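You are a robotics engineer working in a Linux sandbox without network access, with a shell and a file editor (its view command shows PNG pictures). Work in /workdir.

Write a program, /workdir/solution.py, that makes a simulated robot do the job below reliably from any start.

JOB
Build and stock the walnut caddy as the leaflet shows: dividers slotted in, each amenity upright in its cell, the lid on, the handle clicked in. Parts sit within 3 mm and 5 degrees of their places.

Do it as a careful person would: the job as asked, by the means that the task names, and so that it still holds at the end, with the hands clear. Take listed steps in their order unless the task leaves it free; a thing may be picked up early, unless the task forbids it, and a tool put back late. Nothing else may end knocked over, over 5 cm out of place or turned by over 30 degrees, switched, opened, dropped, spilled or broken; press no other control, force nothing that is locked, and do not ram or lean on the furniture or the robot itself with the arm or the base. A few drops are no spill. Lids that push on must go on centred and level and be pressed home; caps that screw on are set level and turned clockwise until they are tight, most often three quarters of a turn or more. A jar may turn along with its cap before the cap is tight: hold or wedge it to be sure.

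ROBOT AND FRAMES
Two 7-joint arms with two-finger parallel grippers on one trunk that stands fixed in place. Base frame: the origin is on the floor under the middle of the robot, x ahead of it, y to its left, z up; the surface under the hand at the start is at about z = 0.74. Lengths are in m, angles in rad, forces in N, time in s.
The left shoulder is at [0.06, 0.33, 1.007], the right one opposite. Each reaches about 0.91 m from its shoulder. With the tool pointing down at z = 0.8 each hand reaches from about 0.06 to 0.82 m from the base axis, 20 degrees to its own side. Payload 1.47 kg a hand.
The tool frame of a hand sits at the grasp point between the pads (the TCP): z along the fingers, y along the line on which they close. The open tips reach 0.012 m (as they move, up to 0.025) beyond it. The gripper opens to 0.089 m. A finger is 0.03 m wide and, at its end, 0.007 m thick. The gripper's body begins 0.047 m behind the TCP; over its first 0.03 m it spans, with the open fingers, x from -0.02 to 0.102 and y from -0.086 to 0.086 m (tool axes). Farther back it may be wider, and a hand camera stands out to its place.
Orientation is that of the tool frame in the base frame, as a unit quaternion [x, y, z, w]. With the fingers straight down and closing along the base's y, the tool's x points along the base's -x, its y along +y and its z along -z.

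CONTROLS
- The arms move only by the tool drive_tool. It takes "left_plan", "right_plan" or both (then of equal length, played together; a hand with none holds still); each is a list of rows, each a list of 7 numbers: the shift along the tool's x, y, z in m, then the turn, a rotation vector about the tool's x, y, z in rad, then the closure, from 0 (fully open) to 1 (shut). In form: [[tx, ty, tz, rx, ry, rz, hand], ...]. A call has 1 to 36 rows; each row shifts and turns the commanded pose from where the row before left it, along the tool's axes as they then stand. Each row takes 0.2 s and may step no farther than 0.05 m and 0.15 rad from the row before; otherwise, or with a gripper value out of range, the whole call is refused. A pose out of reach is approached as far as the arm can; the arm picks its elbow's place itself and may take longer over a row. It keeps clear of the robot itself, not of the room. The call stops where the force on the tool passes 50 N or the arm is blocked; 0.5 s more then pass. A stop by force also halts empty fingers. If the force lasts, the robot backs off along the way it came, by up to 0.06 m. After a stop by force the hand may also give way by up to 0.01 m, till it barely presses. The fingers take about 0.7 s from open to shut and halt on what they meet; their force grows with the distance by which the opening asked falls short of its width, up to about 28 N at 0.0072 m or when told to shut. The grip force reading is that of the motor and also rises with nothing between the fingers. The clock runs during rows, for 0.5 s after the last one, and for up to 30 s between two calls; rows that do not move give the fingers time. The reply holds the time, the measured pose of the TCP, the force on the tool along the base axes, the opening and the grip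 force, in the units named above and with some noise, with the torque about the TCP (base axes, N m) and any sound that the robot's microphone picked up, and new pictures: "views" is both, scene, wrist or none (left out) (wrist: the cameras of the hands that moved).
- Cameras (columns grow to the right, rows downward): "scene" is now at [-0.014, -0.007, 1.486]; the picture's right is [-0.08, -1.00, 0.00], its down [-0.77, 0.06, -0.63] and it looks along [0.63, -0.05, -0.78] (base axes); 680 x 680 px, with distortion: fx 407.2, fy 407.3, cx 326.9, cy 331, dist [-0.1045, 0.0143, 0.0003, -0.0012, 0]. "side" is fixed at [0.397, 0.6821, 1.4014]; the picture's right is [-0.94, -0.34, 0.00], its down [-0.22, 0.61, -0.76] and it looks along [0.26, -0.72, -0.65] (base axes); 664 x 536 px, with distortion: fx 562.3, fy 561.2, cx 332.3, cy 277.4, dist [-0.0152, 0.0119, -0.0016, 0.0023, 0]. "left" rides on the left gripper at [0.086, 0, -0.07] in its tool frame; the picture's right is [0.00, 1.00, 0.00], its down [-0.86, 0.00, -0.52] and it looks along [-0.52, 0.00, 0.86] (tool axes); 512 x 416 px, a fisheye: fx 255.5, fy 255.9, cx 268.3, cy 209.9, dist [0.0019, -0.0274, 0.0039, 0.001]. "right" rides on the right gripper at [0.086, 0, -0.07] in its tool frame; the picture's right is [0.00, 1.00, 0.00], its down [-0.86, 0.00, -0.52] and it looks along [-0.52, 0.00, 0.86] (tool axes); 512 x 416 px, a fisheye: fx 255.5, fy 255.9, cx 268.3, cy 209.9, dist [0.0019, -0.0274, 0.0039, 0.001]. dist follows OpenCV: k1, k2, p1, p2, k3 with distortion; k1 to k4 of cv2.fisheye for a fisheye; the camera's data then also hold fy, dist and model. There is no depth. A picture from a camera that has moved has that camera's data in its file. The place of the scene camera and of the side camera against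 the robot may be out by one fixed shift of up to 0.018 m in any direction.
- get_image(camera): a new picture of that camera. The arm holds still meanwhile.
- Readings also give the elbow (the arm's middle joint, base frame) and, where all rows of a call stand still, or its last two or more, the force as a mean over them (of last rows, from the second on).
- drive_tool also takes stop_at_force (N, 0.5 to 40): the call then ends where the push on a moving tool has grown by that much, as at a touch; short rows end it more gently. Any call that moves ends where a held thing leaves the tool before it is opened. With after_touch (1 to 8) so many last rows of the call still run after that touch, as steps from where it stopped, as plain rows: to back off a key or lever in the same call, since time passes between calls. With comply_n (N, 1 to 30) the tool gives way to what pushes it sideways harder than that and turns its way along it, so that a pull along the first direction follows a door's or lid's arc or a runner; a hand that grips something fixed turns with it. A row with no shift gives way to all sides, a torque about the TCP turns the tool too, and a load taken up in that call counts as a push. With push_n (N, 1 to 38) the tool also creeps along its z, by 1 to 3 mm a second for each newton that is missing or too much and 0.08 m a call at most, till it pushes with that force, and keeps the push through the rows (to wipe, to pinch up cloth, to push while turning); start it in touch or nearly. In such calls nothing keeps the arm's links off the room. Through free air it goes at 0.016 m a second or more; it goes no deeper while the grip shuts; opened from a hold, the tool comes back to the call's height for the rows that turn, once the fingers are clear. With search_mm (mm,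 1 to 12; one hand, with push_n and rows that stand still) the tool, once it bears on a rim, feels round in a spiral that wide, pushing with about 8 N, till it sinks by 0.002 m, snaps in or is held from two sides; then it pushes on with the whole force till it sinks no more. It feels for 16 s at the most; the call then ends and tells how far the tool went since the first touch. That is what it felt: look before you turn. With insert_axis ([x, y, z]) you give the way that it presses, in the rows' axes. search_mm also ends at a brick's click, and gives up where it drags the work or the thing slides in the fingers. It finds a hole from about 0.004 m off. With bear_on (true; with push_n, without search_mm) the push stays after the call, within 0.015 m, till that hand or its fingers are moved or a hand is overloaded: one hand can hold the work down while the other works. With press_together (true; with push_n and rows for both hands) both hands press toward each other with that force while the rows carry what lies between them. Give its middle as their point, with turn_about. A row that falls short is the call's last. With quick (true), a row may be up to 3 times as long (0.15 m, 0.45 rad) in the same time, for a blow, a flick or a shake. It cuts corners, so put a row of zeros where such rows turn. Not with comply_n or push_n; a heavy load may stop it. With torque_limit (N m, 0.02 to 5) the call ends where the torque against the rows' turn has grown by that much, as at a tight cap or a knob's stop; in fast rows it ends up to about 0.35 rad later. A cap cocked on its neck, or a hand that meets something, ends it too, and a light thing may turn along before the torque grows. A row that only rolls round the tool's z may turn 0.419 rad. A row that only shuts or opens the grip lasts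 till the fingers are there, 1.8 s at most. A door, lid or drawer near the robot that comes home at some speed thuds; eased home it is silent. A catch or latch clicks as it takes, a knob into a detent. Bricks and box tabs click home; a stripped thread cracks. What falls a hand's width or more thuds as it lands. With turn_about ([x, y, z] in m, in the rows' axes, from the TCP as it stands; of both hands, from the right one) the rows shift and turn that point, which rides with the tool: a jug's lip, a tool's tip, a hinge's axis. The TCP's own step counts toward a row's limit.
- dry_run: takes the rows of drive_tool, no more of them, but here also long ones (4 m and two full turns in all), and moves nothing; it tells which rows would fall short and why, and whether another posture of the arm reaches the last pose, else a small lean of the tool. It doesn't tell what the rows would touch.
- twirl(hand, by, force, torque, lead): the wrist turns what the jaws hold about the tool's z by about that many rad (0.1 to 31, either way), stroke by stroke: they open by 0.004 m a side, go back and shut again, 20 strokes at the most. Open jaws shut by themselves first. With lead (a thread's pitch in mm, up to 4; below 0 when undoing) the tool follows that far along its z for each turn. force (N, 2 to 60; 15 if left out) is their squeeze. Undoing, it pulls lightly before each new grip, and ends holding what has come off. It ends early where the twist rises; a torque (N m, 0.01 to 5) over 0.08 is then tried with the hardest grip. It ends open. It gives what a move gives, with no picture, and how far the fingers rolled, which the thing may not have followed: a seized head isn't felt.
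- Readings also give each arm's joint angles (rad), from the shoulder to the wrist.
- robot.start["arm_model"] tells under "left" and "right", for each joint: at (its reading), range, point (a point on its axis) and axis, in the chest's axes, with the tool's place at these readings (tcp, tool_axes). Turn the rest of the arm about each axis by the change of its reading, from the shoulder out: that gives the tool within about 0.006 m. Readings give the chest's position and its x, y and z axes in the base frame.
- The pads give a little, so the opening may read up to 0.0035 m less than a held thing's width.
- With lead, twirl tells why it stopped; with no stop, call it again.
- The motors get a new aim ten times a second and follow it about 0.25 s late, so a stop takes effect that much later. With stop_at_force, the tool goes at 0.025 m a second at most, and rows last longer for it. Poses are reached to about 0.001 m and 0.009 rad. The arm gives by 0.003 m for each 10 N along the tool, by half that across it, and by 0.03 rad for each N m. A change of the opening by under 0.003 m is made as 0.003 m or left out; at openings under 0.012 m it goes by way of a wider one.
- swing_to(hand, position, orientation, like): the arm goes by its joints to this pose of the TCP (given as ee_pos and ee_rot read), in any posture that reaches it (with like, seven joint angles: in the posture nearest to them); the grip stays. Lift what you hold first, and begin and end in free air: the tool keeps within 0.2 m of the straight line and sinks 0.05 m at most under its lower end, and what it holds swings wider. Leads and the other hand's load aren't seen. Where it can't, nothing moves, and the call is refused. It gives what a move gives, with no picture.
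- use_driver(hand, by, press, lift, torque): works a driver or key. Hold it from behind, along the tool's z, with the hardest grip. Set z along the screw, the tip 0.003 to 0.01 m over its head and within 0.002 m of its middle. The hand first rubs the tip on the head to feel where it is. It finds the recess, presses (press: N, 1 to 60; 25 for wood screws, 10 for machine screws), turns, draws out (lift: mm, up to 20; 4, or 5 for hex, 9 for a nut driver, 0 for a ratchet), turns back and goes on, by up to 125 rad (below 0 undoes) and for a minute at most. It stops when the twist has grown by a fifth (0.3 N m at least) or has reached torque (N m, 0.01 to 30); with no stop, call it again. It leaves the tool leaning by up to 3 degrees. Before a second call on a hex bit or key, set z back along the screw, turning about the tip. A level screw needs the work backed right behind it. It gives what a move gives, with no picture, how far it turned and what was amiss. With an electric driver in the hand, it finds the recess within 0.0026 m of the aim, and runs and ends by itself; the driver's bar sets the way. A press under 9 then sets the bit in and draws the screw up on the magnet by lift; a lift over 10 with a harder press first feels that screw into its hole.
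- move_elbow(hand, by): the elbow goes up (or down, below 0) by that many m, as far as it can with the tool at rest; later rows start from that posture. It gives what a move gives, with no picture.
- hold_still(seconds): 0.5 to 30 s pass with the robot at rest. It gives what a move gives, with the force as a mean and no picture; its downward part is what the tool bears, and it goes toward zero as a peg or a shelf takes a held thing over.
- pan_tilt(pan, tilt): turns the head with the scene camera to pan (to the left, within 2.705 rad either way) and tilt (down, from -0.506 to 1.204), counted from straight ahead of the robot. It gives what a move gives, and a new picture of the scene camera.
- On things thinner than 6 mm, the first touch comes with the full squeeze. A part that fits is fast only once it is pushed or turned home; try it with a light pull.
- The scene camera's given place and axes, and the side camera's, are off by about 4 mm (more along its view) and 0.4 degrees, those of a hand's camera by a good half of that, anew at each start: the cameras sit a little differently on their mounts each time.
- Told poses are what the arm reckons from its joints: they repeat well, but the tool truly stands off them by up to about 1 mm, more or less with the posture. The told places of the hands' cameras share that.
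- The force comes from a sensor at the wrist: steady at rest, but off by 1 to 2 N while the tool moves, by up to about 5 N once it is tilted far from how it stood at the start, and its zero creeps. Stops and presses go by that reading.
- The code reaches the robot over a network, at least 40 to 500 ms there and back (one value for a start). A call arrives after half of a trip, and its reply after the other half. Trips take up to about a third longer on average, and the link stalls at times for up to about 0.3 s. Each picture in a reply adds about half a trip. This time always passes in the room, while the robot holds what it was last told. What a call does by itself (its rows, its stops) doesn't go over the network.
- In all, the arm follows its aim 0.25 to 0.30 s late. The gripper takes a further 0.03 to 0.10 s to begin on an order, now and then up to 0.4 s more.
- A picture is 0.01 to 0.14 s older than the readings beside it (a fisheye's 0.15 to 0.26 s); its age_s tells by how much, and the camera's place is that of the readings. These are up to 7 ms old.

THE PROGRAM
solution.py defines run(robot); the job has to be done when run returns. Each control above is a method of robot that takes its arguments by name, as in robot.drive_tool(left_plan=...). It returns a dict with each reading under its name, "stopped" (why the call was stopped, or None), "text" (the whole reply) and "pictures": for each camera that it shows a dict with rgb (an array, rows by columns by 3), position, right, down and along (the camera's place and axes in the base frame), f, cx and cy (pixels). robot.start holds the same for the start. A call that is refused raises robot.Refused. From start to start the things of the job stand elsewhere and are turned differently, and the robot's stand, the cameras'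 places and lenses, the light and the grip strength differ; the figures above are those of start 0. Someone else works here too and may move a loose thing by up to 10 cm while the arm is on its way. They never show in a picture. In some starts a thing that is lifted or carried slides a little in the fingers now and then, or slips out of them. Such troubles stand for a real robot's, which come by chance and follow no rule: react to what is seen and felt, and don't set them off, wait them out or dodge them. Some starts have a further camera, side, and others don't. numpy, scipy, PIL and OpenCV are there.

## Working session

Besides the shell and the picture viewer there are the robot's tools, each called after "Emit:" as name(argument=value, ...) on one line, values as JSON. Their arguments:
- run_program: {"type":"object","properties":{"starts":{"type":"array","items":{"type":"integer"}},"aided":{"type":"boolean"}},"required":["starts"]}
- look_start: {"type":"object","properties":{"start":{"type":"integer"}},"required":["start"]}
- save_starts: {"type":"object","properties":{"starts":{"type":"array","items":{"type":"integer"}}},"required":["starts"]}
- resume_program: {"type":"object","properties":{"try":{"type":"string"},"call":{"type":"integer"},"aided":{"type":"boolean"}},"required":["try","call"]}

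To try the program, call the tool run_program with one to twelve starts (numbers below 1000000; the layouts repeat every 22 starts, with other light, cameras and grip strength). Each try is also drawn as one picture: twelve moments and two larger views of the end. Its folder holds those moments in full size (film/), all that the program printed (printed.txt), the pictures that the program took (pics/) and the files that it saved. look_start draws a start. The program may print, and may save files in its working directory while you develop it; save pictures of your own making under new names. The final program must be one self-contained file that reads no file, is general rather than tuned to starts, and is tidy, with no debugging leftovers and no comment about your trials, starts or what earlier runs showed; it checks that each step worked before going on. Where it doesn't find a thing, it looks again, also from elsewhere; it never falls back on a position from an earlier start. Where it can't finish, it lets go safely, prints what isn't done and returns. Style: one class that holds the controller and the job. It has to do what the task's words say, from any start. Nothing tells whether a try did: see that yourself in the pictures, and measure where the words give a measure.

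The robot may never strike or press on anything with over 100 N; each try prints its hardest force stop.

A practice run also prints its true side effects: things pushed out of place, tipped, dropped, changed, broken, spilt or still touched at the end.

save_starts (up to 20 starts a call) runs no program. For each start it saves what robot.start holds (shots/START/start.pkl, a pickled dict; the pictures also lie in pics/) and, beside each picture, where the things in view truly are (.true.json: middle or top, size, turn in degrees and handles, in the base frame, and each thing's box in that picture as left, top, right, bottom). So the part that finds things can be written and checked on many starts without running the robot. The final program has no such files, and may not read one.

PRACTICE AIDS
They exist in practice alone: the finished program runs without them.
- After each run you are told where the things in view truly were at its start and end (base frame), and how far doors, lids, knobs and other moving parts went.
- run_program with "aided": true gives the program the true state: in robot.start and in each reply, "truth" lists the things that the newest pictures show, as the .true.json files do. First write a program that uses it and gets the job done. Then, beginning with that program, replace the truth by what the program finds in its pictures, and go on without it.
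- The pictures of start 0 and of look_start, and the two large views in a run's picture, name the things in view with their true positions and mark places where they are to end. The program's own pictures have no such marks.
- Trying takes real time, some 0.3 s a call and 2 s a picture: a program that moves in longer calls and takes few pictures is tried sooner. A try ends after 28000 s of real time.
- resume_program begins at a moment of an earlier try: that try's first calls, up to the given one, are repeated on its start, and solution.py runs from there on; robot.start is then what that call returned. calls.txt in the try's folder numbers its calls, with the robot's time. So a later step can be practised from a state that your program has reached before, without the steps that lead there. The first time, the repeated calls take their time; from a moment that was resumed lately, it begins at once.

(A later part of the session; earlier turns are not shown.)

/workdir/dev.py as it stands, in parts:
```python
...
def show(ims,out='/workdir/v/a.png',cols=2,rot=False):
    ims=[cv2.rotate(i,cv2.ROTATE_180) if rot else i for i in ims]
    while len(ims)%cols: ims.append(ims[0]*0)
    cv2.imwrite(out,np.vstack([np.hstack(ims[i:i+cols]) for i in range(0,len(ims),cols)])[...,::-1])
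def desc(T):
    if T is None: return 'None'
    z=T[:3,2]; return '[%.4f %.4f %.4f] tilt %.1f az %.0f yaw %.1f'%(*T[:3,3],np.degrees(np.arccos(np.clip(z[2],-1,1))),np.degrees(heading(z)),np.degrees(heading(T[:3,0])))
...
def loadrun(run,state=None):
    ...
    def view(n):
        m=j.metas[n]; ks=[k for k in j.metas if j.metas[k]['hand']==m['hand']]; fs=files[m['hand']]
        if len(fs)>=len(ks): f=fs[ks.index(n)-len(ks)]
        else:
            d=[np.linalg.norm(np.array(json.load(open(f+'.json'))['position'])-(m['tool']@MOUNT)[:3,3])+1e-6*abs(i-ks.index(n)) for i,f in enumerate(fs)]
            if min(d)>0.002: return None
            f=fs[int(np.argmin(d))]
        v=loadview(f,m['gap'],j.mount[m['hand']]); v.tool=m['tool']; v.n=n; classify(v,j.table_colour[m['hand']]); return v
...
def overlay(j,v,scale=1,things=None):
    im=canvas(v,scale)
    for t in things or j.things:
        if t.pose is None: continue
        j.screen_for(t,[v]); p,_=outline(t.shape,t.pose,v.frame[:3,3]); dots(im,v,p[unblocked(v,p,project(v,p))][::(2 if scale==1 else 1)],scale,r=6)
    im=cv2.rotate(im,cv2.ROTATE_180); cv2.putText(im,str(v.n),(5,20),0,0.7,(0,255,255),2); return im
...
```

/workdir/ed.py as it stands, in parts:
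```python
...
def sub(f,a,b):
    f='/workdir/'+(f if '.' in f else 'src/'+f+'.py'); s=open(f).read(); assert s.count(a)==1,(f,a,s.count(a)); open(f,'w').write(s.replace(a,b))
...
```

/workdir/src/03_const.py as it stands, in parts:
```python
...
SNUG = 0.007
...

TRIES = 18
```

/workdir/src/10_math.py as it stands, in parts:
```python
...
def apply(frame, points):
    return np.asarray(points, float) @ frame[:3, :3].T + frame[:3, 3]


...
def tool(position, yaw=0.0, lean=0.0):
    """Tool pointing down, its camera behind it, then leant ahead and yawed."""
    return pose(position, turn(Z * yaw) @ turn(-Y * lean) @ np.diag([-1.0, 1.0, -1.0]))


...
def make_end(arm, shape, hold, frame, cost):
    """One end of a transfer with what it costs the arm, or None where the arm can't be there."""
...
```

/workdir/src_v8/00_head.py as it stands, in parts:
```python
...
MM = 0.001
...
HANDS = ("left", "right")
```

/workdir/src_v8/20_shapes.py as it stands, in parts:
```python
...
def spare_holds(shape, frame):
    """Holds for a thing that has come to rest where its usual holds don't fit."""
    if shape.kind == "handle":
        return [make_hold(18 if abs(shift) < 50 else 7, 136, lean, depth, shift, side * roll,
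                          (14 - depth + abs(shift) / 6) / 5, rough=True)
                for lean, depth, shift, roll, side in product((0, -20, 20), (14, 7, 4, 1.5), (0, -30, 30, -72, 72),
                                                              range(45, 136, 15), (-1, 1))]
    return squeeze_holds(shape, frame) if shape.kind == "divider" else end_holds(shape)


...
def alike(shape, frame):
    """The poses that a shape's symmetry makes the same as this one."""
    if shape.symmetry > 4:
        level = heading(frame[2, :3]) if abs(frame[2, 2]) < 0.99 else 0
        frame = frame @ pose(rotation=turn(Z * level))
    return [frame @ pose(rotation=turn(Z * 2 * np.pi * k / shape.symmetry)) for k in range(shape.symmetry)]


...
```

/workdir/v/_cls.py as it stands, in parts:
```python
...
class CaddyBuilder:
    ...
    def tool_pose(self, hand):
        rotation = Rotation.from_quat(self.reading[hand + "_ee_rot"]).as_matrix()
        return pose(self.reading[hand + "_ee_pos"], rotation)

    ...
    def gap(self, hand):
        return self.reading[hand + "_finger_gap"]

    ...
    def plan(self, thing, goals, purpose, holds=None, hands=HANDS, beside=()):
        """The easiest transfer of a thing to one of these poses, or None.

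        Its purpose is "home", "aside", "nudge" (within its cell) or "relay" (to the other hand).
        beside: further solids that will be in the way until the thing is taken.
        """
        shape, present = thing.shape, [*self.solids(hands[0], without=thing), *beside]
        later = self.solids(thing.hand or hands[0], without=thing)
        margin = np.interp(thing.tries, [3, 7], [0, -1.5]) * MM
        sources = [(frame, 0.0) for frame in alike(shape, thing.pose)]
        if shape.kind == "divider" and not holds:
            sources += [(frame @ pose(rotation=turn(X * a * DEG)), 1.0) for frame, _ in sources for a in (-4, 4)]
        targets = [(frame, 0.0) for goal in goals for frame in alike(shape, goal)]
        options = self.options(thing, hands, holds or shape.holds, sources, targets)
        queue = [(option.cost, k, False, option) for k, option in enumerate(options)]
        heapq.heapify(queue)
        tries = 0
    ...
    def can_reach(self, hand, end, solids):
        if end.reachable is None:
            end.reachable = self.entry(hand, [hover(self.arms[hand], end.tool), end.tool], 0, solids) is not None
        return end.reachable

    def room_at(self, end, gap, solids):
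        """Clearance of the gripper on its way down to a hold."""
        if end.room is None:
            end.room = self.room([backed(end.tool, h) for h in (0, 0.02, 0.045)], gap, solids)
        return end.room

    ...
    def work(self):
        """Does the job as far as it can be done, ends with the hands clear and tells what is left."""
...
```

```bash
cd /workdir && cat src/55_look.py; cat build.sh
```

```text
    # ------------------------------------------------------------ looking

    def look(self, hand):
        reply = self.robot.get_image(camera=hand)
        self.reading.update(reply)
        view = make_view(hand, reply["pictures"][hand], self.tool_pose(hand), self.gap(hand))
        set_mount([view], self.mount[hand])
        if hand in self.table_colour:
            classify(view, self.table_colour[hand])
        return view

    def look_from(self, hand, poses, enough=99):
        """Pictures from those of the poses that the hand can get to."""
        views = []
        for goal in poses:
            if len(views) < enough and overreach(self.arms[hand], goal) < -0.015 \
                    and self.room([goal], OPEN, self.solids(hand)) > 0.025 and self.enter(hand, [goal], OPEN):
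                views.append(self.look(hand))
        return views

    def look_at(self, hand, point, yaws, lean=0.25):
        """One picture of a point, taken along the first of these bearings that the hand can."""
        poses = [aimed(point, yaw, lean + extra, distance) for distance in (0.2, 0.26, 0.33)
                 for extra in (0, 0.3) for yaw in yaws]
        return self.look_from(hand, poses, 1)

    def survey(self, hand, repeat=0):
        """Pictures of this hand's half of the table from high up, from other places at each repeat."""
        arm = self.arms[hand]
        spots = np.array([PARK, (0.66, 0.36), (0.62, 0.12), (0.38, 0.08)]) - repeat * np.array([0.03, 0.05])
        views = self.look_from(hand, [overhead(arm, x, y * side_of(arm)) for x, y in spots])
        if hand not in self.table_colour:
            self.table_colour[hand] = table_tone(views, TABLE_HEIGHT)
            for view in views:
                classify(view, self.table_colour[hand])
        return views

    def screen_for(self, thing, views):
        for view in views:
            solids, load = self.solids(view.hand, thing, False)[len(self.tops):], self.load(view.hand)
            screen(view, solids + (placed(load.shape.solids, load.pose) if load and load is not thing else []))

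    def find_tray(self, views):
        """Searches for the empty tray. Tells whether it is found."""
        self.screen_for(self.tray, views)
        for x, y, yaw in likely_spots(views, self.tray, self.tray.shape.half[:2], [0.58, 0, TABLE_HEIGHT + 0.035])[:2]:
            frame = pose((x, y, TABLE_HEIGHT + MAT), turn(Z * yaw))
            frame, score = climb(views, self.tray, frame, 4 * MM, 2 * DEG)
            if score > 0.3:
                self.tray.pose, self.tray.sure = frame, True
                self.furnish()
                return True
        return False

    def fit_mount(self, views, depth):
        """Fits the tray and the camera's error on its hand, beginning with this error along its view.

        The tray's height, which such an error mimics, is set free only at the end.
        """
        frame, mount = self.tray.pose, np.array([0, 0, depth, 0, 0, 0])
        for rise, reaches in ((1e-5, (14, 12, 10, 8, 7, 6, 5, 4, 3)), (2 * MM, (4, 3, 2, 1.5, 1.5))):
            set_mount(views, mount)
            self.screen_for(self.tray, views)
            frame, support, mount = fit_edges(views, self.tray.shape, frame, [0.01, 0.01, rise, 1e-5, 1e-5, 0.05],
                                              reaches=reaches, mount=mount)
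        return frame, support, mount

    def calibrate(self, hand, views):
        """Looks at the tray from all round to learn how the camera sits on this hand.

        Adds its pictures to the views, and tells whether they agree with the tray's outline.
        """
        arm, centre = self.arms[hand], self.tray.pose[:3, 3]
        side, poses = side_of(arm), []
        outward = azimuth(arm, centre)
        for yaw, lean, height in ((0.5, 0.45, 0.18), (0.5, 0, 0.17), (1.6, 0, 0.14), (2.2, -0.3, 0.19),
                                  (3.0, 0, 0.17), (3.7, 0, 0.14), (4.7, 0, 0.17)):
            goal = tool(centre + Z * height, outward + side * yaw, lean)
            goal = shifted(goal, -goal[:3, 2] * [0.1, 0.1, 0] - goal[:3, 0] * [0.02, 0.02, 0])
            while overreach(arm, goal) > -0.025:
                goal = shifted(goal, turn(Z * outward) @ X * -0.01)
            poses.append(goal)
        views += self.look_from(hand, poses)
        fits = []
        for depth in (0, 7, -7, 14, -14):
            fits.append(self.fit_mount(views, depth * MM))
            if fits[-1][1] > 0.88:
                break
        frame, support, mount = max(fits, key=lambda fit: fit[1])
        log("calibrate", hand, len(views), desc(frame), [round(fit[1], 2) for fit in fits])
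        if support > 0.65:
            self.tray.pose, self.mount[hand] = frame, mount
            set_mount(views, mount)
        return support > 0.65

    def furnish(self):
        """Lays out the surroundings about the tray, and keeps the space behind it clear for the leaflet."""
        self.station = self.tray.pose
        self.tops, self.fixtures = (placed(solids, self.station) for solids in workbench())
        self.leaflet.pose, self.leaflet.sure = self.station @ pose((0.24, -0.005, -MAT)), True

    def fit_leaflet(self, views):
        """Fits the leaflet to the edges of its tint, in which its print hardly shows. Tells whether it is found."""
        self.screen_for(self.leaflet, views)
        offsets = lattice(spread(0.02, 0.01), spread(0.2, 0.01), [0])
        best = offsets[agreement(views, self.leaflet, self.leaflet.pose, offsets, 600).argmax()]
        frame, _ = climb(views, self.leaflet, shifted(self.leaflet.pose, best), 3 * MM, DEG)
        tints = [Record(**{**vars(view), "image": tones(view.image) * np.float32([200, 200, 0])}) for view in views]
        slack = [0.01, 0.01, 1e-5, 1e-5, 1e-5, 0.03]
        frame, support, _ = fit_edges(tints, self.leaflet.shape, frame, slack, reaches=(9, 7, 5, 4, 3, 2))
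        log("leaflet", apply(invert(self.station), frame[:3, 3]), desc(frame), support)
        if support > 0.3:
            self.leaflet.pose = frame
        return support > 0.3

    def get_bearings(self):
        """Finds the tray and the leaflet, and calibrates both hand cameras. Gives the pictures."""
        self.park("left")
        for repeat in range(3):
            right, left = self.survey("right", repeat), self.survey("left", repeat)
            if self.find_tray(left + right) and self.calibrate("left", left) and self.calibrate("right", right):
                self.furnish()
                if self.fit_leaflet(left + right):
                    return left + right
        raise RuntimeError("the tray or the leaflet is not to be seen")

    # ------------------------------------------------------------ finding things

    def levels(self, thing, x, y, floor):
        """Heights near this floor of what a loose thing may rest on near here."""
        mat = self.tops[1]
        beyond = (np.abs(apply(invert(mat.frame), [x, y, 0])) - mat.half)[:2].max()
        found = [self.station[2, 3]] * bool(beyond < 0.03) + [self.station[2, 3] - MAT] * bool(beyond > -0.03)
        for solid in self.solids("left", thing, False)[len(self.tops):]:
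            top = solid.frame[2, 3] + np.abs(solid.frame[2, :3]) @ solid.half
            if distance(np.array([[x, y, top]]), solid)[0] < thing.shape.half.max() \
                    and all(abs(top - level) > 6 * MM for level in found):
                found.append(top)
        return [level for level in found if abs(level - self.station[2, 3] - floor) < 0.022]

    def trials(self, thing, views, floors, tilts):
        """Rough poses of a thing at these tilts and near these floors, the likeliest first."""
        shape, found = thing.shape, []
        reach = 0.012 if is_long(shape) else 0.02
        for floor, group in product(floors, [[tilt] for tilt in tilts] if is_long(shape) else [tilts]):
            height, half = section(shape, group[0])
            centre = self.station[:3, 3] + [0.03, 0, floor + height]
            for x, y, yaw in likely_spots(views, thing, half, centre):
                near = best_views(views, np.array([x, y, centre[2]]))
                offsets = lattice(x + spread(reach, reach / 3), y + spread(reach, reach / 3),
                                  self.levels(thing, x, y, floor))
                for frame in [f for tilt in group for f in resting_poses(shape, tilt, yaw) if len(offsets)]:
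                    scores = agreement(near, thing, shifted(frame, offsets.mean(0)), offsets - offsets.mean(0), 60)
                    found.append((scores.max(), shifted(frame, offsets[scores.argmax()])))
        found.sort(key=lambda trial: -trial[0])
        return [frame for score, frame in found[:5] if score > 0.7 * found[0][0] > 0]

    def is_possible(self, thing, frame):
        """Whether a thing could be here, given the other things."""
        shape, others = thing.shape, self.solids("left", thing, False)
        return misfit(shape, frame, self.goal(thing))[0] < 0.012 or (
            clearance(apply(frame, shape.cloud), others) > -4.5 * MM
            and clearance(apply(frame, [shape.core]), others) > MM)

    def find(self, thing, views, guess=None):
        """Searches for a thing, first as it mostly rests. Gives its likeliest pose and that pose's merit."""
        self.screen_for(thing, views)
        shape, best = thing.shape, (guess, 0)
        usual = shape.tilts[:1 if is_long(shape) else 2]
        for floors, tilts in (((0,), usual), ((0, 0.03, 0.065), shape.tilts)):
            trials = self.trials(thing, views, floors, tilts) + ([] if guess is None else [guess])
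            trials = [(best_views(views, apply(frame, shape.core)), thing, frame) for frame in trials]
            fits = [refine(*trial) for trial in trials]
            if max([score for _, score in fits], default=0) < 1.15:
                fits += [refine_freely(*trial) for trial in trials[:2 * len(floors)]]
            best = max([best] + [fit for fit in fits if self.is_possible(thing, fit[0])], key=lambda fit: fit[1])
            log("   find", thing.name, len(views), desc(best[0]), round(best[1], 2))
            if best[1] > 1.05:
                break
        return best

    def close_views(self, thing, frame):
        """Pictures of a pose from three sides, other ones at each try."""
        point = at_height(frame @ pose(thing.shape.core), TABLE_HEIGHT + 0.035)[:3, 3]
        hand = HANDS[bool(point[1] < 0)]
        outward, side = azimuth(self.arms[hand], point), side_of(self.arms[hand])
        outward += side * 0.2 * ((thing.tries + thing.misses) % 3)
        return [view for yaws in ([0.4, 0.7], [1.3, 1.1, 0.9], [2.4, 2.1, 1.8, 5.3, 5.6])
                for view in self.look_at(hand, point, outward + side * np.array(yaws))]

    def orient(self, thing, views):
        """Tells a thing's top from its bottom by its marks, with a look at each side that these views lack."""
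        shape = thing.shape
        if not shape.marks or (is_long(shape) and not thing.tries and tilt_of(thing.pose) < 5 * DEG):
            return
        for frame, hand in product((thing.pose, upended(shape, thing.pose)), HANDS):
            normal = frame[:3, :3] @ shape.marks.normals[0]
            if normal[2] > -0.5 and contrast(views, shape, frame) is None:
                point = apply(frame, shape.middle) + normal * (0 if is_long(shape) else shape.half[2])
                lean = np.clip(np.arccos(min(1.0, normal[2])), 0.2, 0.95) - 0.4
                bearing = heading(-normal) if normal[2] < 0.9 else azimuth(self.arms[hand], point)
                views = views + self.look_at(hand, point, bearing + np.array([0, 0.4, -0.4]), lean)
                self.screen_for(thing, views)
        frame = right_way_up(views, shape, thing.pose)
        if frame is not None:
            thing.pose = frame

    def locate(self, thing):
        """Looks for a thing from near where it may be, and over the whole table in between. Tells if it is found."""
        guess = thing.pose
        for repeat, enough in enumerate((FOUND, FOUND, LIKELY)):
            views = [] if guess is None else self.close_views(thing, guess)
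            if views:
                frame, score = self.find(thing, views, guess)
                if score > (CONFIRMED if misfit(thing.shape, frame, self.goal(thing))[0] < 6 * MM else enough):
                    sunk = min(0.0, clearance(apply(frame, thing.shape.cloud), self.tops))
                    thing.pose, thing.sure, thing.misses = shifted(frame, -Z * sunk), True, 0
                    self.orient(thing, views)
                    for view in views:
                        self.review(view, thing)
                    return True
            guess, _ = self.find(thing, views + self.survey("left", repeat) + self.survey("right", repeat), guess)
        thing.misses += 1
        return False

    def take_stock(self, views):
        """Finds every loose thing, the strongly coloured ones first."""
        for thing in sorted(self.steps, key=lambda t: (t.shape.solids[0].colour in PALE, not is_long(t.shape))):
            thing.pose, score = self.find(thing, views)
            thing.sure = score > FOUND
            if thing.sure and is_long(thing.shape):
                self.fixtures += placed(holder(thing.shape), thing.pose)
        for thing in self.steps:
            if thing.sure and thing.shape.marks and tilt_of(thing.pose) > 20 * DEG:
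                self.lose(thing)
        for group in (self.dividers[:2], self.dividers[2:]):
            found = [thing for thing in group if thing.sure]
            poses = sorted((thing.pose for thing in found), key=lambda f: np.linalg.norm((f - self.station)[:3, 3]))
            for thing, frame in zip(found, poses):
                thing.pose = frame

    def track(self, thing, views):
        """Corrects a thing's pose by these views. Tells whether it is about where it was."""
        self.screen_for(thing, views)
        near, far = settle(views, thing, thing.pose), refine(views, thing, thing.pose)
        frame, score = far if far[1] > near[1] + 0.05 else near
        log("   track", thing.name, desc(frame), round(score, 2), "moved", ((frame - thing.pose)[:3, 3] / MM).round(1))
        if score < CONFIRMED:
            self.lose(thing)
            return False
        marked = thing.shape.marks and not is_long(thing.shape)
        seen = right_way_up(views, thing.shape, frame) if marked else None
        thing.pose = frame if seen is None else seen
        return True

    def review(self, view, seen):
        """Gives up the other loose things that this picture should show and doesn't. Tells whether all are there."""
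        missing = False
        for thing in self.steps:
            if thing is not seen and thing.sure and not thing.done and not thing.hand and not is_long(thing.shape) \
                    and np.linalg.norm((thing.pose - view.frame)[:3, 3]) < 0.35:
                self.screen_for(thing, [view])
                points = silhouette(thing.shape, thing.pose, view.frame[:3, 3], 120)[0][0]
                offsets = lattice(*[spread(4 * MM, 4 * MM)] * 2, [0])
                if unblocked(view, points, project(view, points)).mean() > 0.7 \
                        and agreement([view], thing, thing.pose, offsets).max() < 0.1:
                    log("   missing", thing.name, agreement([view], thing, thing.pose, offsets).max())
                    self.lose(thing)
                    missing = True
        return not missing

    def sight_tray(self, view):
        """The tray's pose as one picture shows it, or None."""
        self.screen_for(self.tray, [view])
        slack = [3 * MM, 3 * MM, 0.5 * MM, 1e-5, 1e-5, 0.02]
        frame, support, _ = fit_edges([view], self.tray.shape, self.tray.pose, slack)
        log("   tray", view.hand, desc(frame), round(support, 2))
        return frame if support > 0.5 else None

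    def aligned(self, views):
        """Shifts each view's camera so that the tray is seen where it is taken to be."""
        for view in views:
            seen = self.sight_tray(view)
            if seen is not None:
                view.frame = self.tray.pose @ invert(seen) @ view.frame
        return views

    def move_tray(self, frame):
        change = frame @ invert(self.tray.pose)
        for thing in self.steps:
            if not thing.hand and (thing.done or self.is_seated(thing)):
                thing.pose = change @ thing.pose
        self.tray.pose = frame

    def follow_tray(self, view):
        """Takes the tray, with all that is in it, to be where this picture shows it."""
        frame = self.sight_tray(view)
        self.tray.sure = frame is not None
        if self.tray.sure:
            self.move_tray(frame)
        return self.tray.sure

    def locate_tray(self, repeat):
        """Searches round about for a tray that isn't where it was. Tells whether it is found."""
        views = self.survey("left", repeat) + self.survey("right", repeat)
        for view in views:
            screen(view, [])
        start = at_height(self.tray.pose, self.station[2, 3])
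        offsets = lattice(*[spread(0.105, 0.007)] * 2, [0])
        trials = [turned(start, Z * a * DEG, start[:3, 3]) for a in spread(30, 6)]
        scores = np.array([agreement(views, self.tray, trial, offsets) for trial in trials])
        trial, offset = np.unravel_index(scores.argmax(), scores.shape)
        self.move_tray(climb(views, self.tray, shifted(trials[trial], offsets[offset]), 3 * MM, 2 * DEG)[0])
        self.screen_for(self.tray, views)
        slack = [0.01, 0.01, MM, 1e-5, 1e-5, 0.05]
        frame, support, _ = fit_edges(views, self.tray.shape, self.tray.pose, slack, reaches=(7, 5, 4, 3, 2, 1.5))
        log("   locate tray", desc(frame), support)
        self.tray.sure = support > 0.4
        if self.tray.sure:
            self.move_tray(frame)
        return self.tray.sure
#!/bin/sh
# build.sh main.py [try call]
cd /workdir
cat src/[0-8]*.py devwrap.py $1 > solution.py
if [ -n "$2" ]; then echo "RESUME=('$2',$3)" >> solution.py; fi
python -m py_compile solution.py && echo built
```

```bash
cd /workdir && cat > t5.py <<'E'
from dev import *
j=loadrun('031_start138')
h=j.handle; h.sure=True; h.tries=3
print(desc(h.pose), apply(h.pose,h.shape.core), 'leaflet',desc(j.leaflet.pose),'station',desc(j.station))
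print([ (s.frame[:3,3]).round(3) for s in j.fixtures if s.half[2]>0.01 and s.colour=='wood'])
ns=sorted(j.metas)[-3:]
show([overlay(j,j.view(n),2,[h,j.leaflet]) for n in ns[-2:]])
solids=j.solids('left',h)
for name,holds in (('relay',h.shape.relays),('spare',spare_holds(h.shape,h.pose))):
  res=[]
  for k,hold in enumerate(holds):
    for fr in alike(h.shape,h.pose):
      for hand in HANDS:
        e=make_end(j.arms[hand],h.shape,hold,fr,0.0)
        if e: res.append((round(j.room_at(e,hold.width+SNUG,solids)/MM,1),k,hand,(hold.tool[:3,3]/MM).round(0),e))
  res.sort(key=lambda r:-r[0]); print(name,len(res))
  for r in res[:6]: print(r[:4], j.can_reach(r[2],r[4],solids), desc(r[4].tool))
E
python t5.py; sed -n '/^def make_end/,$p' src/10_math.py; grep -n "def make_end" -A25 src/*.py | head -60
```

```text
[0.6598 0.0583 0.7877] tilt 105.8 az 4 yaw -86.1 [0.7903 0.0678 0.7506] leaflet [0.7994 -0.0445 0.7395] tilt 0.0 az -18 yaw 1.5 station [0.5579 -0.0447 0.7515] tilt 0.0 az -25 yaw 0.0
[array([0.761, 0.016, 0.77 ]), array([0.748, 0.016, 0.77 ]), array([0.761, 0.253, 0.77 ]), array([0.748, 0.253, 0.77 ])]
relay 0
spare 238
(np.float64(-1.8), 263, 'left', array([-72., -20., 124.])) True [0.7798 0.1388 0.7745] tilt 165.8 az 8 yaw 93.9
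(np.float64(-1.8), 276, 'left', array([ 72.,  20., 124.])) True [0.7798 0.1388 0.7745] tilt 165.8 az 8 yaw -86.1
(np.float64(-3.5), 559, 'right', array([ 80., -15., 121.])) True [0.7851 -0.0130 0.7680] tilt 144.5 az 42 yaw 104.0
(np.float64(-3.5), 824, 'right', array([-80.,  15., 121.])) True [0.7851 -0.0130 0.7680] tilt 144.5 az 42 yaw -76.0
(np.float64(-3.7), 235, 'left', array([-30., -20., 124.])) True [0.7825 0.0969 0.7739] tilt 165.8 az 8 yaw 93.9
(np.float64(-3.7), 248, 'left', array([ 30.,  20., 124.])) True [0.7825 0.0969 0.7739] tilt 165.8 az 8 yaw -86.1
def make_end(arm, shape, hold, frame, cost):
    """One end of a transfer with what it costs the arm, or None where the arm can't be there."""
    goal = frame @ hold.tool
    slant, roll = np.arccos(np.clip(-goal[2, 2], -1, 1)), abs(goal[2, 1]) * (0.2 if is_long(shape) else 1)
    if slant > 58 * DEG or roll > (0.55 if shape.kind == "carton" else 0.3):
        return None
    spare, wound = -overreach(arm, backed(goal, 0.03)), winding(arm, goal)
    if spare < 5 * MM or abs(wound - np.pi) > np.pi - 0.3:
        return None
    cost += (0.8 * slant + 0.8 * slant ** 2 + 3 * roll + 0.03 * wound
             + max(0.0, 1 - spare / 0.03) + max(0.0, abs(wound - np.pi) - 2.5))
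    return Record(frame=frame, tool=goal, cost=cost, winding=wound, room=None, reachable=None)
src/10_math.py:213:def make_end(arm, shape, hold, frame, cost):
src/10_math.py-214-    """One end of a transfer with what it costs the arm, or None where the arm can't be there."""
src/10_math.py-215-    goal = frame @ hold.tool
src/10_math.py-216-    slant, roll = np.arccos(np.clip(-goal[2, 2], -1, 1)), abs(goal[2, 1]) * (0.2 if is_long(shape) else 1)
src/10_math.py-217-    if slant > 58 * DEG or roll > (0.55 if shape.kind == "carton" else 0.3):
src/10_math.py-218-        return None
src/10_math.py-219-    spare, wound = -overreach(arm, backed(goal, 0.03)), winding(arm, goal)
src/10_math.py-220-    if spare < 5 * MM or abs(wound - np.pi) > np.pi - 0.3:
src/10_math.py-221-        return None
src/10_math.py-222-    cost += (0.8 * slant + 0.8 * slant ** 2 + 3 * roll + 0.03 * wound
src/10_math.py-223-             + max(0.0, 1 - spare / 0.03) + max(0.0, abs(wound - np.pi) - 2.5))
src/10_math.py-224-    return Record(frame=frame, tool=goal, cost=cost, winding=wound, room=None, reachable=None)
```

```bash
cd /workdir && cat m12.py devwrap.py ed.py; grep -n "MARK\|DROP" runs/031_start138/log.txt | tail; ls runs/031_start138/state*; tail -3 runs/031_start138/calls.txt
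```

```text
def main(j):
    j.take_stock=j.get_bearings=lambda *a:None
    j.parked=set(); j.aim={h:j.tool_pose(h) for h in HANDS}; j.asked_gap={h:j.gap(h) for h in HANDS}
    t=j.dividers[4]; t.pose=pose((0.35,0.0,0.74),turn(Z*np.pi/2)); t.sure=False; t.tries=3
    j.steps=j.dividers
    mark=j.mark
    def stop(tag): mark(tag); raise RuntimeError('enough')
    j.mark=stop
    j.work()
    print('tries',[t.tries for t in j.steps])


# ======================= development harness
import pickle, time, traceback, os
np.set_printoptions(precision=4, suppress=True, linewidth=220)
def desc(T):
    if T is None: return 'None'
    z=T[:3,2]; return '[%.4f %.4f %.4f] tilt %.1f az %.0f yaw %.1f'%(*T[:3,3],np.degrees(np.arccos(np.clip(abs(z[2]),-1,1))),np.degrees(heading(z)),np.degrees(heading(T[:3,0])))+(' DOWN' if z[2]<-0.05 else '')
def pd(p):
    f=lambda e:'(sl%.0f w%.1f r%.1f)'%(np.degrees(np.arccos(-e.tool[2,2])),e.winding,e.room*1000)
    return '%s %s>%s c%.1f g%.0f'%(p.hand[0],f(p.source),f(p.target),p.cost,(p.gap-p.hold.width)*1000)
LOG=open('log.txt','w')
def log(*a):
    print(*a,file=LOG); LOG.flush()
def say(*a):
    print(*a); log(*a)
class Tap:
    def __init__(s,robot,n=0):
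        s.r=robot; s.start=robot.start; s.Refused=robot.Refused; s.n=n; s.job=None; s.truth={}; s.verbose=True
    def err(s,h,r,k):
        if k!='drive_tool': return ''
        T=pose(r[h+'_ee_pos'],Rotation.from_quat(r[h+'_ee_rot']).as_matrix()); a=s.job.aim[h]
        return 'e[%.1f %.1f %.1f|%.0f %.0f %.0f]'%(*(T-a)[:3,3]*1000,*turn_between(a,T)*1000)
    def __getattr__(s,k):
        f=getattr(s.r,k)
        def call(**kw):
            try: r=f(**kw)
            except s.Refused as e:
                log('  REFUSED',k,e); raise
            s.n+=1
            for t in (r.get('truth') or {}).get('things',[]) if isinstance(r.get('truth'),dict) else (r.get('truth') or []): s.truth[t['name']]=t
            extra=[l for l in r['text'].split('\n') if l and not l.startswith(('clock','left_','right_','chest','head','left joints','right joints','stops so far'))]
            h=kw.get('hand') or kw.get('camera') or ('left' if 'left_plan' in kw else 'right')
            if k!='get_image' and (s.verbose or r['stopped'] or extra):
                log('  #%d t%.0f %s %s'%(s.n,r['clock'],k[:5],h[0]),r[h+'_ee_pos'],s.err(h,r,k),'F',r[h+'_ft_force'],'T',[round(x,2) for x in r[h+'_ft_torque']],'gap',r[h+'_finger_gap'],r[h+'_finger_force'],r['stopped'] or '',' | '.join(extra)[:330],r[h+'_joint angles'] if r['stopped'] or 'reach' in r['text'] else '')
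            return r
        return call
class Dev(CaddyBuilder):
    def look(self,hand):
        v=CaddyBuilder.look(self,hand); v.n=self.robot.n
        self.metas[v.n]=dict(hand=hand,tool=v.tool,gap=v.gap,things=[(t.pose,t.hand,t.grip,t.sure,t.done) for t in self.things],truth=self.reading.get('truth'))
        return v
    def state(self):
        return {k:v for k,v in vars(self).items() if k not in('robot','metas') and not callable(v)}
    def mark(self,tag):
        log('== mark %s call %d t%.0f cpu %.0f'%(tag,self.robot.n,self.reading['clock'],time.process_time()))
        st=self.state(); st['reading']={k:v for k,v in self.reading.items() if k!='pictures'}
        pickle.dump(st,open('state_%03d.pkl'%self.robot.n,'wb'))
RESUME=None

def run(robot):
    job=Dev.__new__(Dev); job.metas={}
    if RESUME:
        have=max(n for n in range(RESUME[1]+1) if os.path.exists('/workdir/runs/%s/state_%03d.pkl'%(RESUME[0],n)))
        st=pickle.load(open('/workdir/runs/%s/state_%03d.pkl'%(RESUME[0],have),'rb'))
        job.__init__(Record(start=st['reading'])); job.robot=Tap(robot,RESUME[1]); job.reading.update(robot.start)
        for k,v in st.items():
            if k in vars(job) and k not in ('reading','things','tray','dividers','amenities','jar','lid','handle','steps','leaflet'): setattr(job,k,v)
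        for a,b in zip(job.things,st['things']):
            a.sure=b.pose is not None
            for k in vars(a):
                if k not in ('name','shape','place') and hasattr(b,k): setattr(a,k,getattr(b,k))
        if have!=RESUME[1]:
            job.parked=set(); job.aim={h:job.tool_pose(h) for h in HANDS}; job.asked_gap={h:job.gap(h) for h in HANDS}
    else: job.__init__(Tap(robot))
    job.robot.job=job
    try: main(job)
    except RuntimeError as e: say('GAVE UP',e)
    except Exception: traceback.print_exc(file=__import__('sys').stdout)
    log('== end',job.robot.n,job.reading['clock'],time.process_time())
    pickle.dump(dict(metas=job.metas,state=job.state()),open('metas.pkl','wb'))
import re
def sub(f,a,b):
    f='/workdir/'+(f if '.' in f else 'src/'+f+'.py'); s=open(f).read(); assert s.count(a)==1,(f,a,s.count(a)); open(f,'w').write(s.replace(a,b))
def fn(f,name,new):
    """replace the function or method called name by new text (may be empty)"""
    f='/workdir/src/'+f+'.py'; s=open(f).read()
    m=re.search(r'^( *)(@\w+.*\n *)?def '+name+r'\(.*\n(?:(?:\1 +.*)?\n)*',s,re.M); assert m,(f,name)
    old=m.group(0); tail=old[len(old.rstrip('\n')):]
    open(f,'w').write(s[:m.start()]+(new.strip('\n')+tail if new.strip() else '')+s[m.end():])
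87: DROP long divider [0.5317 -0.0450 0.8116] tilt 0.0 az 0 yaw -90.2
139: DROP long divider [0.5829 -0.0464 0.8122] tilt 0.3 az -139 yaw -90.2
229: DROP short divider [0.5577 -0.0975 0.8128] tilt 0.2 az 90 yaw -179.5
283: DROP short divider [0.6039 0.1996 0.8026] tilt 0.2 az 90 yaw 179.5
339: DROP short divider [0.6034 0.2452 0.8119] tilt 0.1 az 90 yaw 179.9
402: DROP handle [0.6490 0.0356 0.8120] tilt 0.4 az 119 yaw 90.0
runs/031_start138/state_055.pkl
runs/031_start138/state_080.pkl
runs/031_start138/state_110.pkl
runs/031_start138/state_119.pkl
runs/031_start138/state_183.pkl
runs/031_start138/state_190.pkl
runs/031_start138/state_223.pkl
runs/031_start138/state_231.pkl
runs/031_start138/state_267.pkl
runs/031_start138/state_273.pkl
runs/031_start138/state_303.pkl
runs/031_start138/state_310.pkl
525 1361.4 s get_image
526 1365.5 s drive_tool
527 1371.2 s swing_to
```

View /workdir/v/a.png

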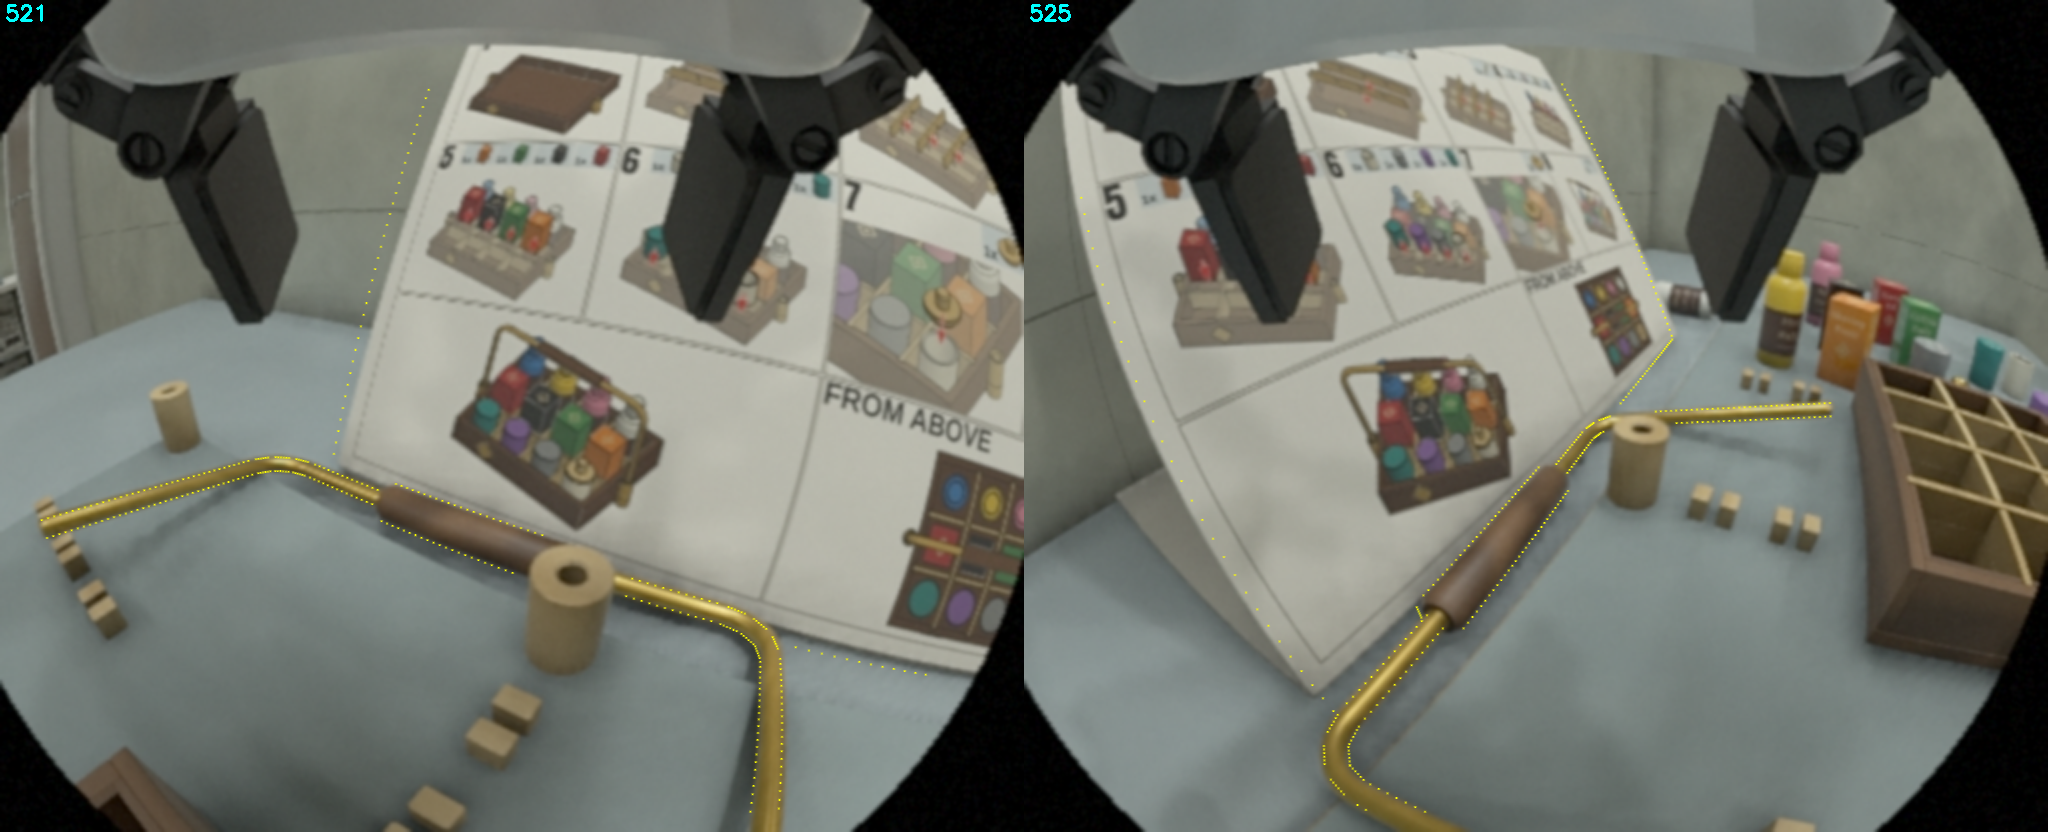

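```bash
cd /workdir && cp -r src src_v9 && sed -n 385,405p runs/031_start138/log.txt | cut -c1-200; grep -n "mark" runs/031_start138/log.txt | tail -3
python - <<'E'
from ed import *
sub('60_plan','margin = np.interp(thing.tries, [3, 7], [0, -1.5]) * MM','margin = np.interp(thing.tries, [3, 7, 12], [0, -1.5, -4]) * MM')
sub('20_shapes','''                for lean, depth, shift, roll, side in product((0, -20, 20), (14, 7, 4, 1.5), (0, -30, 30, -72, 72),
                                                              range(45, 136, 15), (-1, 1))]''','''                for lean, depth, roll, side in product((0, -20, 20), (14, 7, 4, 1.5), range(45, 136, 15), (-1, 1))
                for shift in (0, -30, 30, -68, 68, -84, 84)]''')
E
python t5.py
cat > m14.py <<'E'
def main(j):
    j.take_stock=j.get_bearings=j.inspect=lambda *a:None
    j.parked=set(); j.aim={h:j.tool_pose(h) for h in HANDS}; j.asked_gap={h:j.gap(h) for h in HANDS}
    t=j.handle; t.sure=False
    j.work()
    print('tries',[t.tries for t in j.steps])
E
./build.sh m14.py 031_start138 310
```

```text
== mark shaving foam call 303 t675 cpu 111
== mark cream jar call 303 t675 cpu 111
== mark face scrub call 303 t675 cpu 111
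== mark body butter call 303 t675 cpu 111
== mark foot soak call 303 t675 cpu 111
== mark lid call 303 t675 cpu 111
   misfit handle 266.6 0.3
   misfit handle 266.6 0.3
 plan handle home l (sl12 w1.9 r30.0)>(sl12 w2.3 r30.0) c0.8 g22
  #304 t680 drive l [0.74, 0.1353, 0.9555] e[-0.5 0.4 -0.3|-3 -0 -0] F [-0.2, -0.8, 0.0] T [0.11, -0.02, 0.02] gap 0.04 0.1   
   track handle [0.7552 0.1345 0.7523] tilt 0.1 az -69 yaw 89.9 0.99 moved [ 0.3 -0.4  0. ]
  #306 t682 drive l [0.7477, 0.134, 0.9264] e[0.6 -0.3 -0.0|-7 -1 1] F [0.0, -0.9, 0.0] T [0.14, 0.01, 0.03] gap 0.04 0.0   
  #307 t685 drive l [0.7535, 0.1344, 0.897] e[0.1 0.1 -0.1|-7 -1 1] F [0.0, -0.6, 0.2] T [0.09, 0.02, 0.03] gap 0.04 0.0   
  #308 t686 drive l [0.7536, 0.1344, 0.8971] e[0.2 0.1 0.0|-7 -1 1] F [0.4, -0.5, 0.1] T [0.06, 0.04, 0.0] gap 0.0176 28.0   
   grip 0.0176 28.0 [ 0.4 -0.5  0.1] [0.229  0.0938 0.0083]
  #309 t688 drive l [0.7538, 0.1344, 0.957] e[0.4 0.1 -0.1|-7 -1 1] F [0.1, -0.8, -0.9] T [0.13, 0.02, 0.03] gap 0.0176 27.6   
  #310 t691 drive l [0.6467, 0.0365, 0.9568] e[-106.7 -97.8 -0.3|-7 -4 1] F [0.0, -0.6, 0.1] T [0.09, 0.01, 0.02] gap 0.0265 0.1   
 DROP handle [0.6490 0.0356 0.8120] tilt 0.4 az 119 yaw 90.0
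== mark drop call 310 t691 cpu 111
  #311 t692 drive l [0.6343, 0.0362, 1.0154] e[0.3 -0.3 -0.0|0 0 0] F [0.0, -0.9, 0.0] T [0.14, 0.0, 0.03] gap 0.0265 0.1   
  #312 t697 drive l [0.5958, 0.0293, 0.8762] e[-0.5 0.2 -0.2|4 4 1] F [0.4, -1.5, 0.1] T [0.2, 0.07, 0.13] gap 0.0888 0.1   
389:== mark foot soak call 303 t675 cpu 111
390:== mark lid call 303 t675 cpu 111
403:== mark drop call 310 t691 cpu 111
[0.6598 0.0583 0.7877] tilt 105.8 az 4 yaw -86.1 [0.7903 0.0678 0.7506] leaflet [0.7994 -0.0445 0.7395] tilt 0.0 az -18 yaw 1.5 station [0.5579 -0.0447 0.7515] tilt 0.0 az -25 yaw 0.0
[array([0.761, 0.016, 0.77 ]), array([0.748, 0.016, 0.77 ]), array([0.761, 0.253, 0.77 ]), array([0.748, 0.253, 0.77 ])]
relay 0
spare 326
(np.float64(-1.6), 370, 'left', array([ 84.,  20., 124.])) True [0.7790 0.1508 0.7747] tilt 165.8 az 8 yaw -86.1
(np.float64(-1.6), 376, 'left', array([-84., -20., 124.])) True [0.7790 0.1508 0.7747] tilt 165.8 az 8 yaw 93.9
(np.float64(-1.9), 368, 'left', array([ 68.,  20., 124.])) True [0.7800 0.1349 0.7744] tilt 165.8 az 8 yaw -86.1
(np.float64(-1.9), 374, 'left', array([-68., -20., 124.])) True [0.7800 0.1349 0.7744] tilt 165.8 az 8 yaw 93.9
(np.float64(-2.5), 285, 'left', array([-84.,  15., 121.])) True [0.7859 -0.0170 0.7670] tilt 150.8 az 6 yaw -86.1
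(np.float64(-2.5), 285, 'right', array([-84.,  15., 121.])) True [0.7859 -0.0170 0.7670] tilt 150.8 az 6 yaw -86.1
built
```

Emit:
resume_program(try="031_start138", call=310, aided=true)

```text
start 138: the program ran to its end; ended at 1367 s after 237 calls; force stops 0; side effects: none; picture: runs/032_start138/film.png
truly, at the start (base frame, m): long divider middle [0.68, -0.065, 0.767], turned -90.0 degrees; long divider middle [0.718, -0.065, 0.767], turned -90.0 degrees; short divider middle [0.605, 0.245, 0.767], turned 0.0 degrees; short divider middle [0.605, 0.2, 0.767], turned 0.0 degrees; short divider middle [0.605, 0.155, 0.767], turned 0.0 degrees; mouth rinse middle [0.761, -0.392, 0.798], turned 2.0 degrees; hair balm middle [0.708, -0.214, 0.798], turned 38.0 degrees; bath foam middle [0.665, -0.386, 0.798], turned -169.0 degrees; hand cream middle [0.83, -0.345, 0.756], turned -88.0 degrees; sewing kit carton middle [0.588, -0.382, 0.785], turned -85.0 degrees; shoe sponge carton middle [0.65, -0.3, 0.785], turned -92.0 degrees; cotton buds carton middle [0.569, -0.3, 0.785], turned -87.0 degrees; shaving foam carton middle [0.649, -0.212, 0.785], turned -20.0 degrees; face scrub pot middle [0.468, -0.326, 0.775], turned -64.0 degrees; body butter pot middle [0.429, -0.228, 0.763], turned 105.0 degrees; foot soak pot middle [0.569, -0.228, 0.775], turned -90.0 degrees
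truly, at the end (base frame, m): long divider middle [0.532, -0.045, 0.777], turned -90.0 degrees; long divider middle [0.584, -0.045, 0.777], turned 90.0 degrees; short divider middle [0.558, 0.007, 0.777], turned 0.0 degrees; short divider middle [0.558, -0.045, 0.777], turned 0.0 degrees; short divider middle [0.558, -0.097, 0.777], turned 0.0 degrees; mouth rinse middle [0.761, -0.392, 0.798], turned 2.0 degrees; hair balm middle [0.708, -0.214, 0.798], turned 38.0 degrees; bath foam middle [0.665, -0.386, 0.798], turned -169.0 degrees; hand cream middle [0.83, -0.345, 0.756], turned -88.0 degrees; sewing kit carton middle [0.588, -0.382, 0.785], turned -85.0 degrees; shoe sponge carton middle [0.65, -0.3, 0.785], turned -92.0 degrees; cotton buds carton middle [0.569, -0.3, 0.785], turned -87.0 degrees; shaving foam carton middle [0.649, -0.212, 0.785], turned -20.0 degrees; face scrub pot middle [0.468, -0.326, 0.775], turned -64.0 degrees; body butter pot middle [0.429, -0.228, 0.763], turned 105.0 degrees; foot soak pot middle [0.569, -0.228, 0.775], turned -90.0 degrees
The caddy is built and stocked.
tries [2, 3, 2, 2, 2, 0, 0, 0, 0, 0, 0, 0, 0, 0, 0, 0, 0, 0, 13]
```

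```bash
cd /workdir && grep -v "^  #\|mark\|   tray" runs/032_start138/log.txt | grep -v "find handle" | cut -c1-170 | tail -60; python mkfinal.py
```

```text
   misfit handle 210.0 105.8
   misfit handle 210.0 105.8
 NO PLAN handle
   misfit handle 211.1 106.2
   misfit handle 211.1 106.2
 NO PLAN handle
   misfit handle 211.3 106.2
   misfit handle 211.3 106.2
 NO PLAN handle
   misfit handle 212.1 106.5
   misfit handle 212.1 106.5
 NO PLAN handle
   misfit handle 211.8 106.4
   misfit handle 211.8 106.4
 NO PLAN handle
   misfit handle 211.3 106.3
   misfit handle 211.3 106.3
 NO PLAN handle
   misfit handle 211.9 106.5
   misfit handle 211.9 106.5
 NO PLAN handle
   misfit handle 212.0 106.6
   misfit handle 212.0 106.6
 NO PLAN handle
   misfit handle 211.4 106.2
   misfit handle 211.4 106.2
 plan handle aside l (sl29 w2.2 r-2.5)>(sl47 w2.9 r-2.7) c8.4 g7
   track handle [0.6585 0.0516 0.7881] tilt 74.4 az 5 yaw -85.0 DOWN 1.01 moved [ 0.1 -2.3 -0.5]
   grip 0.0 22.7 [ 0.3 -1.3  0.2] [-1.5037 -0.6939  2.0416]
   misfit handle 212.7 105.8
   misfit handle 212.7 105.8
 plan handle aside l (sl14 w2.0 r-3.1)>(sl32 w2.6 r-0.1) c7.7 g7
   track handle [0.6591 0.0530 0.7861] tilt 75.2 az 6 yaw -84.7 DOWN 0.84 moved [-0.7  0.5 -1. ]
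   grip 0.0 22.3 [ 0.3 -1.1  1.4] [-0.5451  0.2823  4.1286]
   misfit handle 212.8 105.8
   misfit handle 212.8 105.8
 plan handle aside l (sl14 w2.0 r-2.5)>(sl32 w2.6 r-0.1) c9.0 g7
   track handle [0.6602 0.0532 0.7874] tilt 74.0 az 5 yaw -85.0 DOWN 0.86 moved [ 0.4 -0.1  0.5]
   grip 0.008 27.6 [ 0.1 -0.5  0.1] [1.1865 0.0351 0.1985]
   in [0. 0. 0.] [-0.   0.4  0.2]
   misfit handle 289.7 87.5
   misfit handle 289.7 87.5
 plan handle relay r (sl3 w2.5 r4.3)>(sl45 w0.5 r30.0) c0.8 g22
   track handle [0.2141 0.0011 0.7459] tilt 88.1 az 0 yaw 90.2 1.07 moved [0.1 2.  0.7]
   grip 0.0181 28.3 [-0.8 -0.6  2.6] [ 0.7712 -0.0145 -2.0913]
 relay l (sl47 w3.5 r10.2)>(sl15 w2.3 r30.0) c2.9 g22
   load left 1 shift [-0.4 -2.3  0.4] turn [0.6 0.7 0. ] [0.96 0.93]
   grip 0.0176 27.5 [-0.6  0.3 -0.8] [-0.6723 -0.114  -0.0549]
   load right 1 shift [ 1.6  0.7 -3.6] turn [0.9 0.1 0. ] [1.11 1.11]
   in [0. 0. 0.] [ 0.5  0.2 26.8]
   in [1.8 0.  0. ] [ 0.8 -2.  25.9]
   in [-1.8  0.   0. ] [-0.5  1.6 26.6]
   in [0.9 1.6 0. ] [-0.2  1.  26.6]
   in [-0.9 -1.6  0. ] [-1.3 -0.7 23.8]
   in [-0.9  1.6  0. ] [-0.7  0.5 27.1]
   in [ 0.9 -1.6  0. ] [ 0.9 -0.5  3.2]
   click 1 left 0.0006388768039383708
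   misfit handle 0.0 0.0
== end 547 1367.4 135.918482532
lines 2112 classes 1
undefined trouble 2106
unused local palette row
```

```bash
cd /workdir && python - <<'E'
from ed import *
sub('03_const','TRIES = 18','TRIES = 24')
E
cat m4.py; ./build.sh m4.py
```

```text
def main(j):
    stock=j.take_stock
    def take_stock(v): log('tray',desc(j.tray.pose),j.mount); stock(v); j.mark('stock')
    j.take_stock=take_stock
    if RESUME: j.take_stock=j.get_bearings=lambda *a:None
    j.work()
    print('tries',[t.tries for t in j.steps])
built
```

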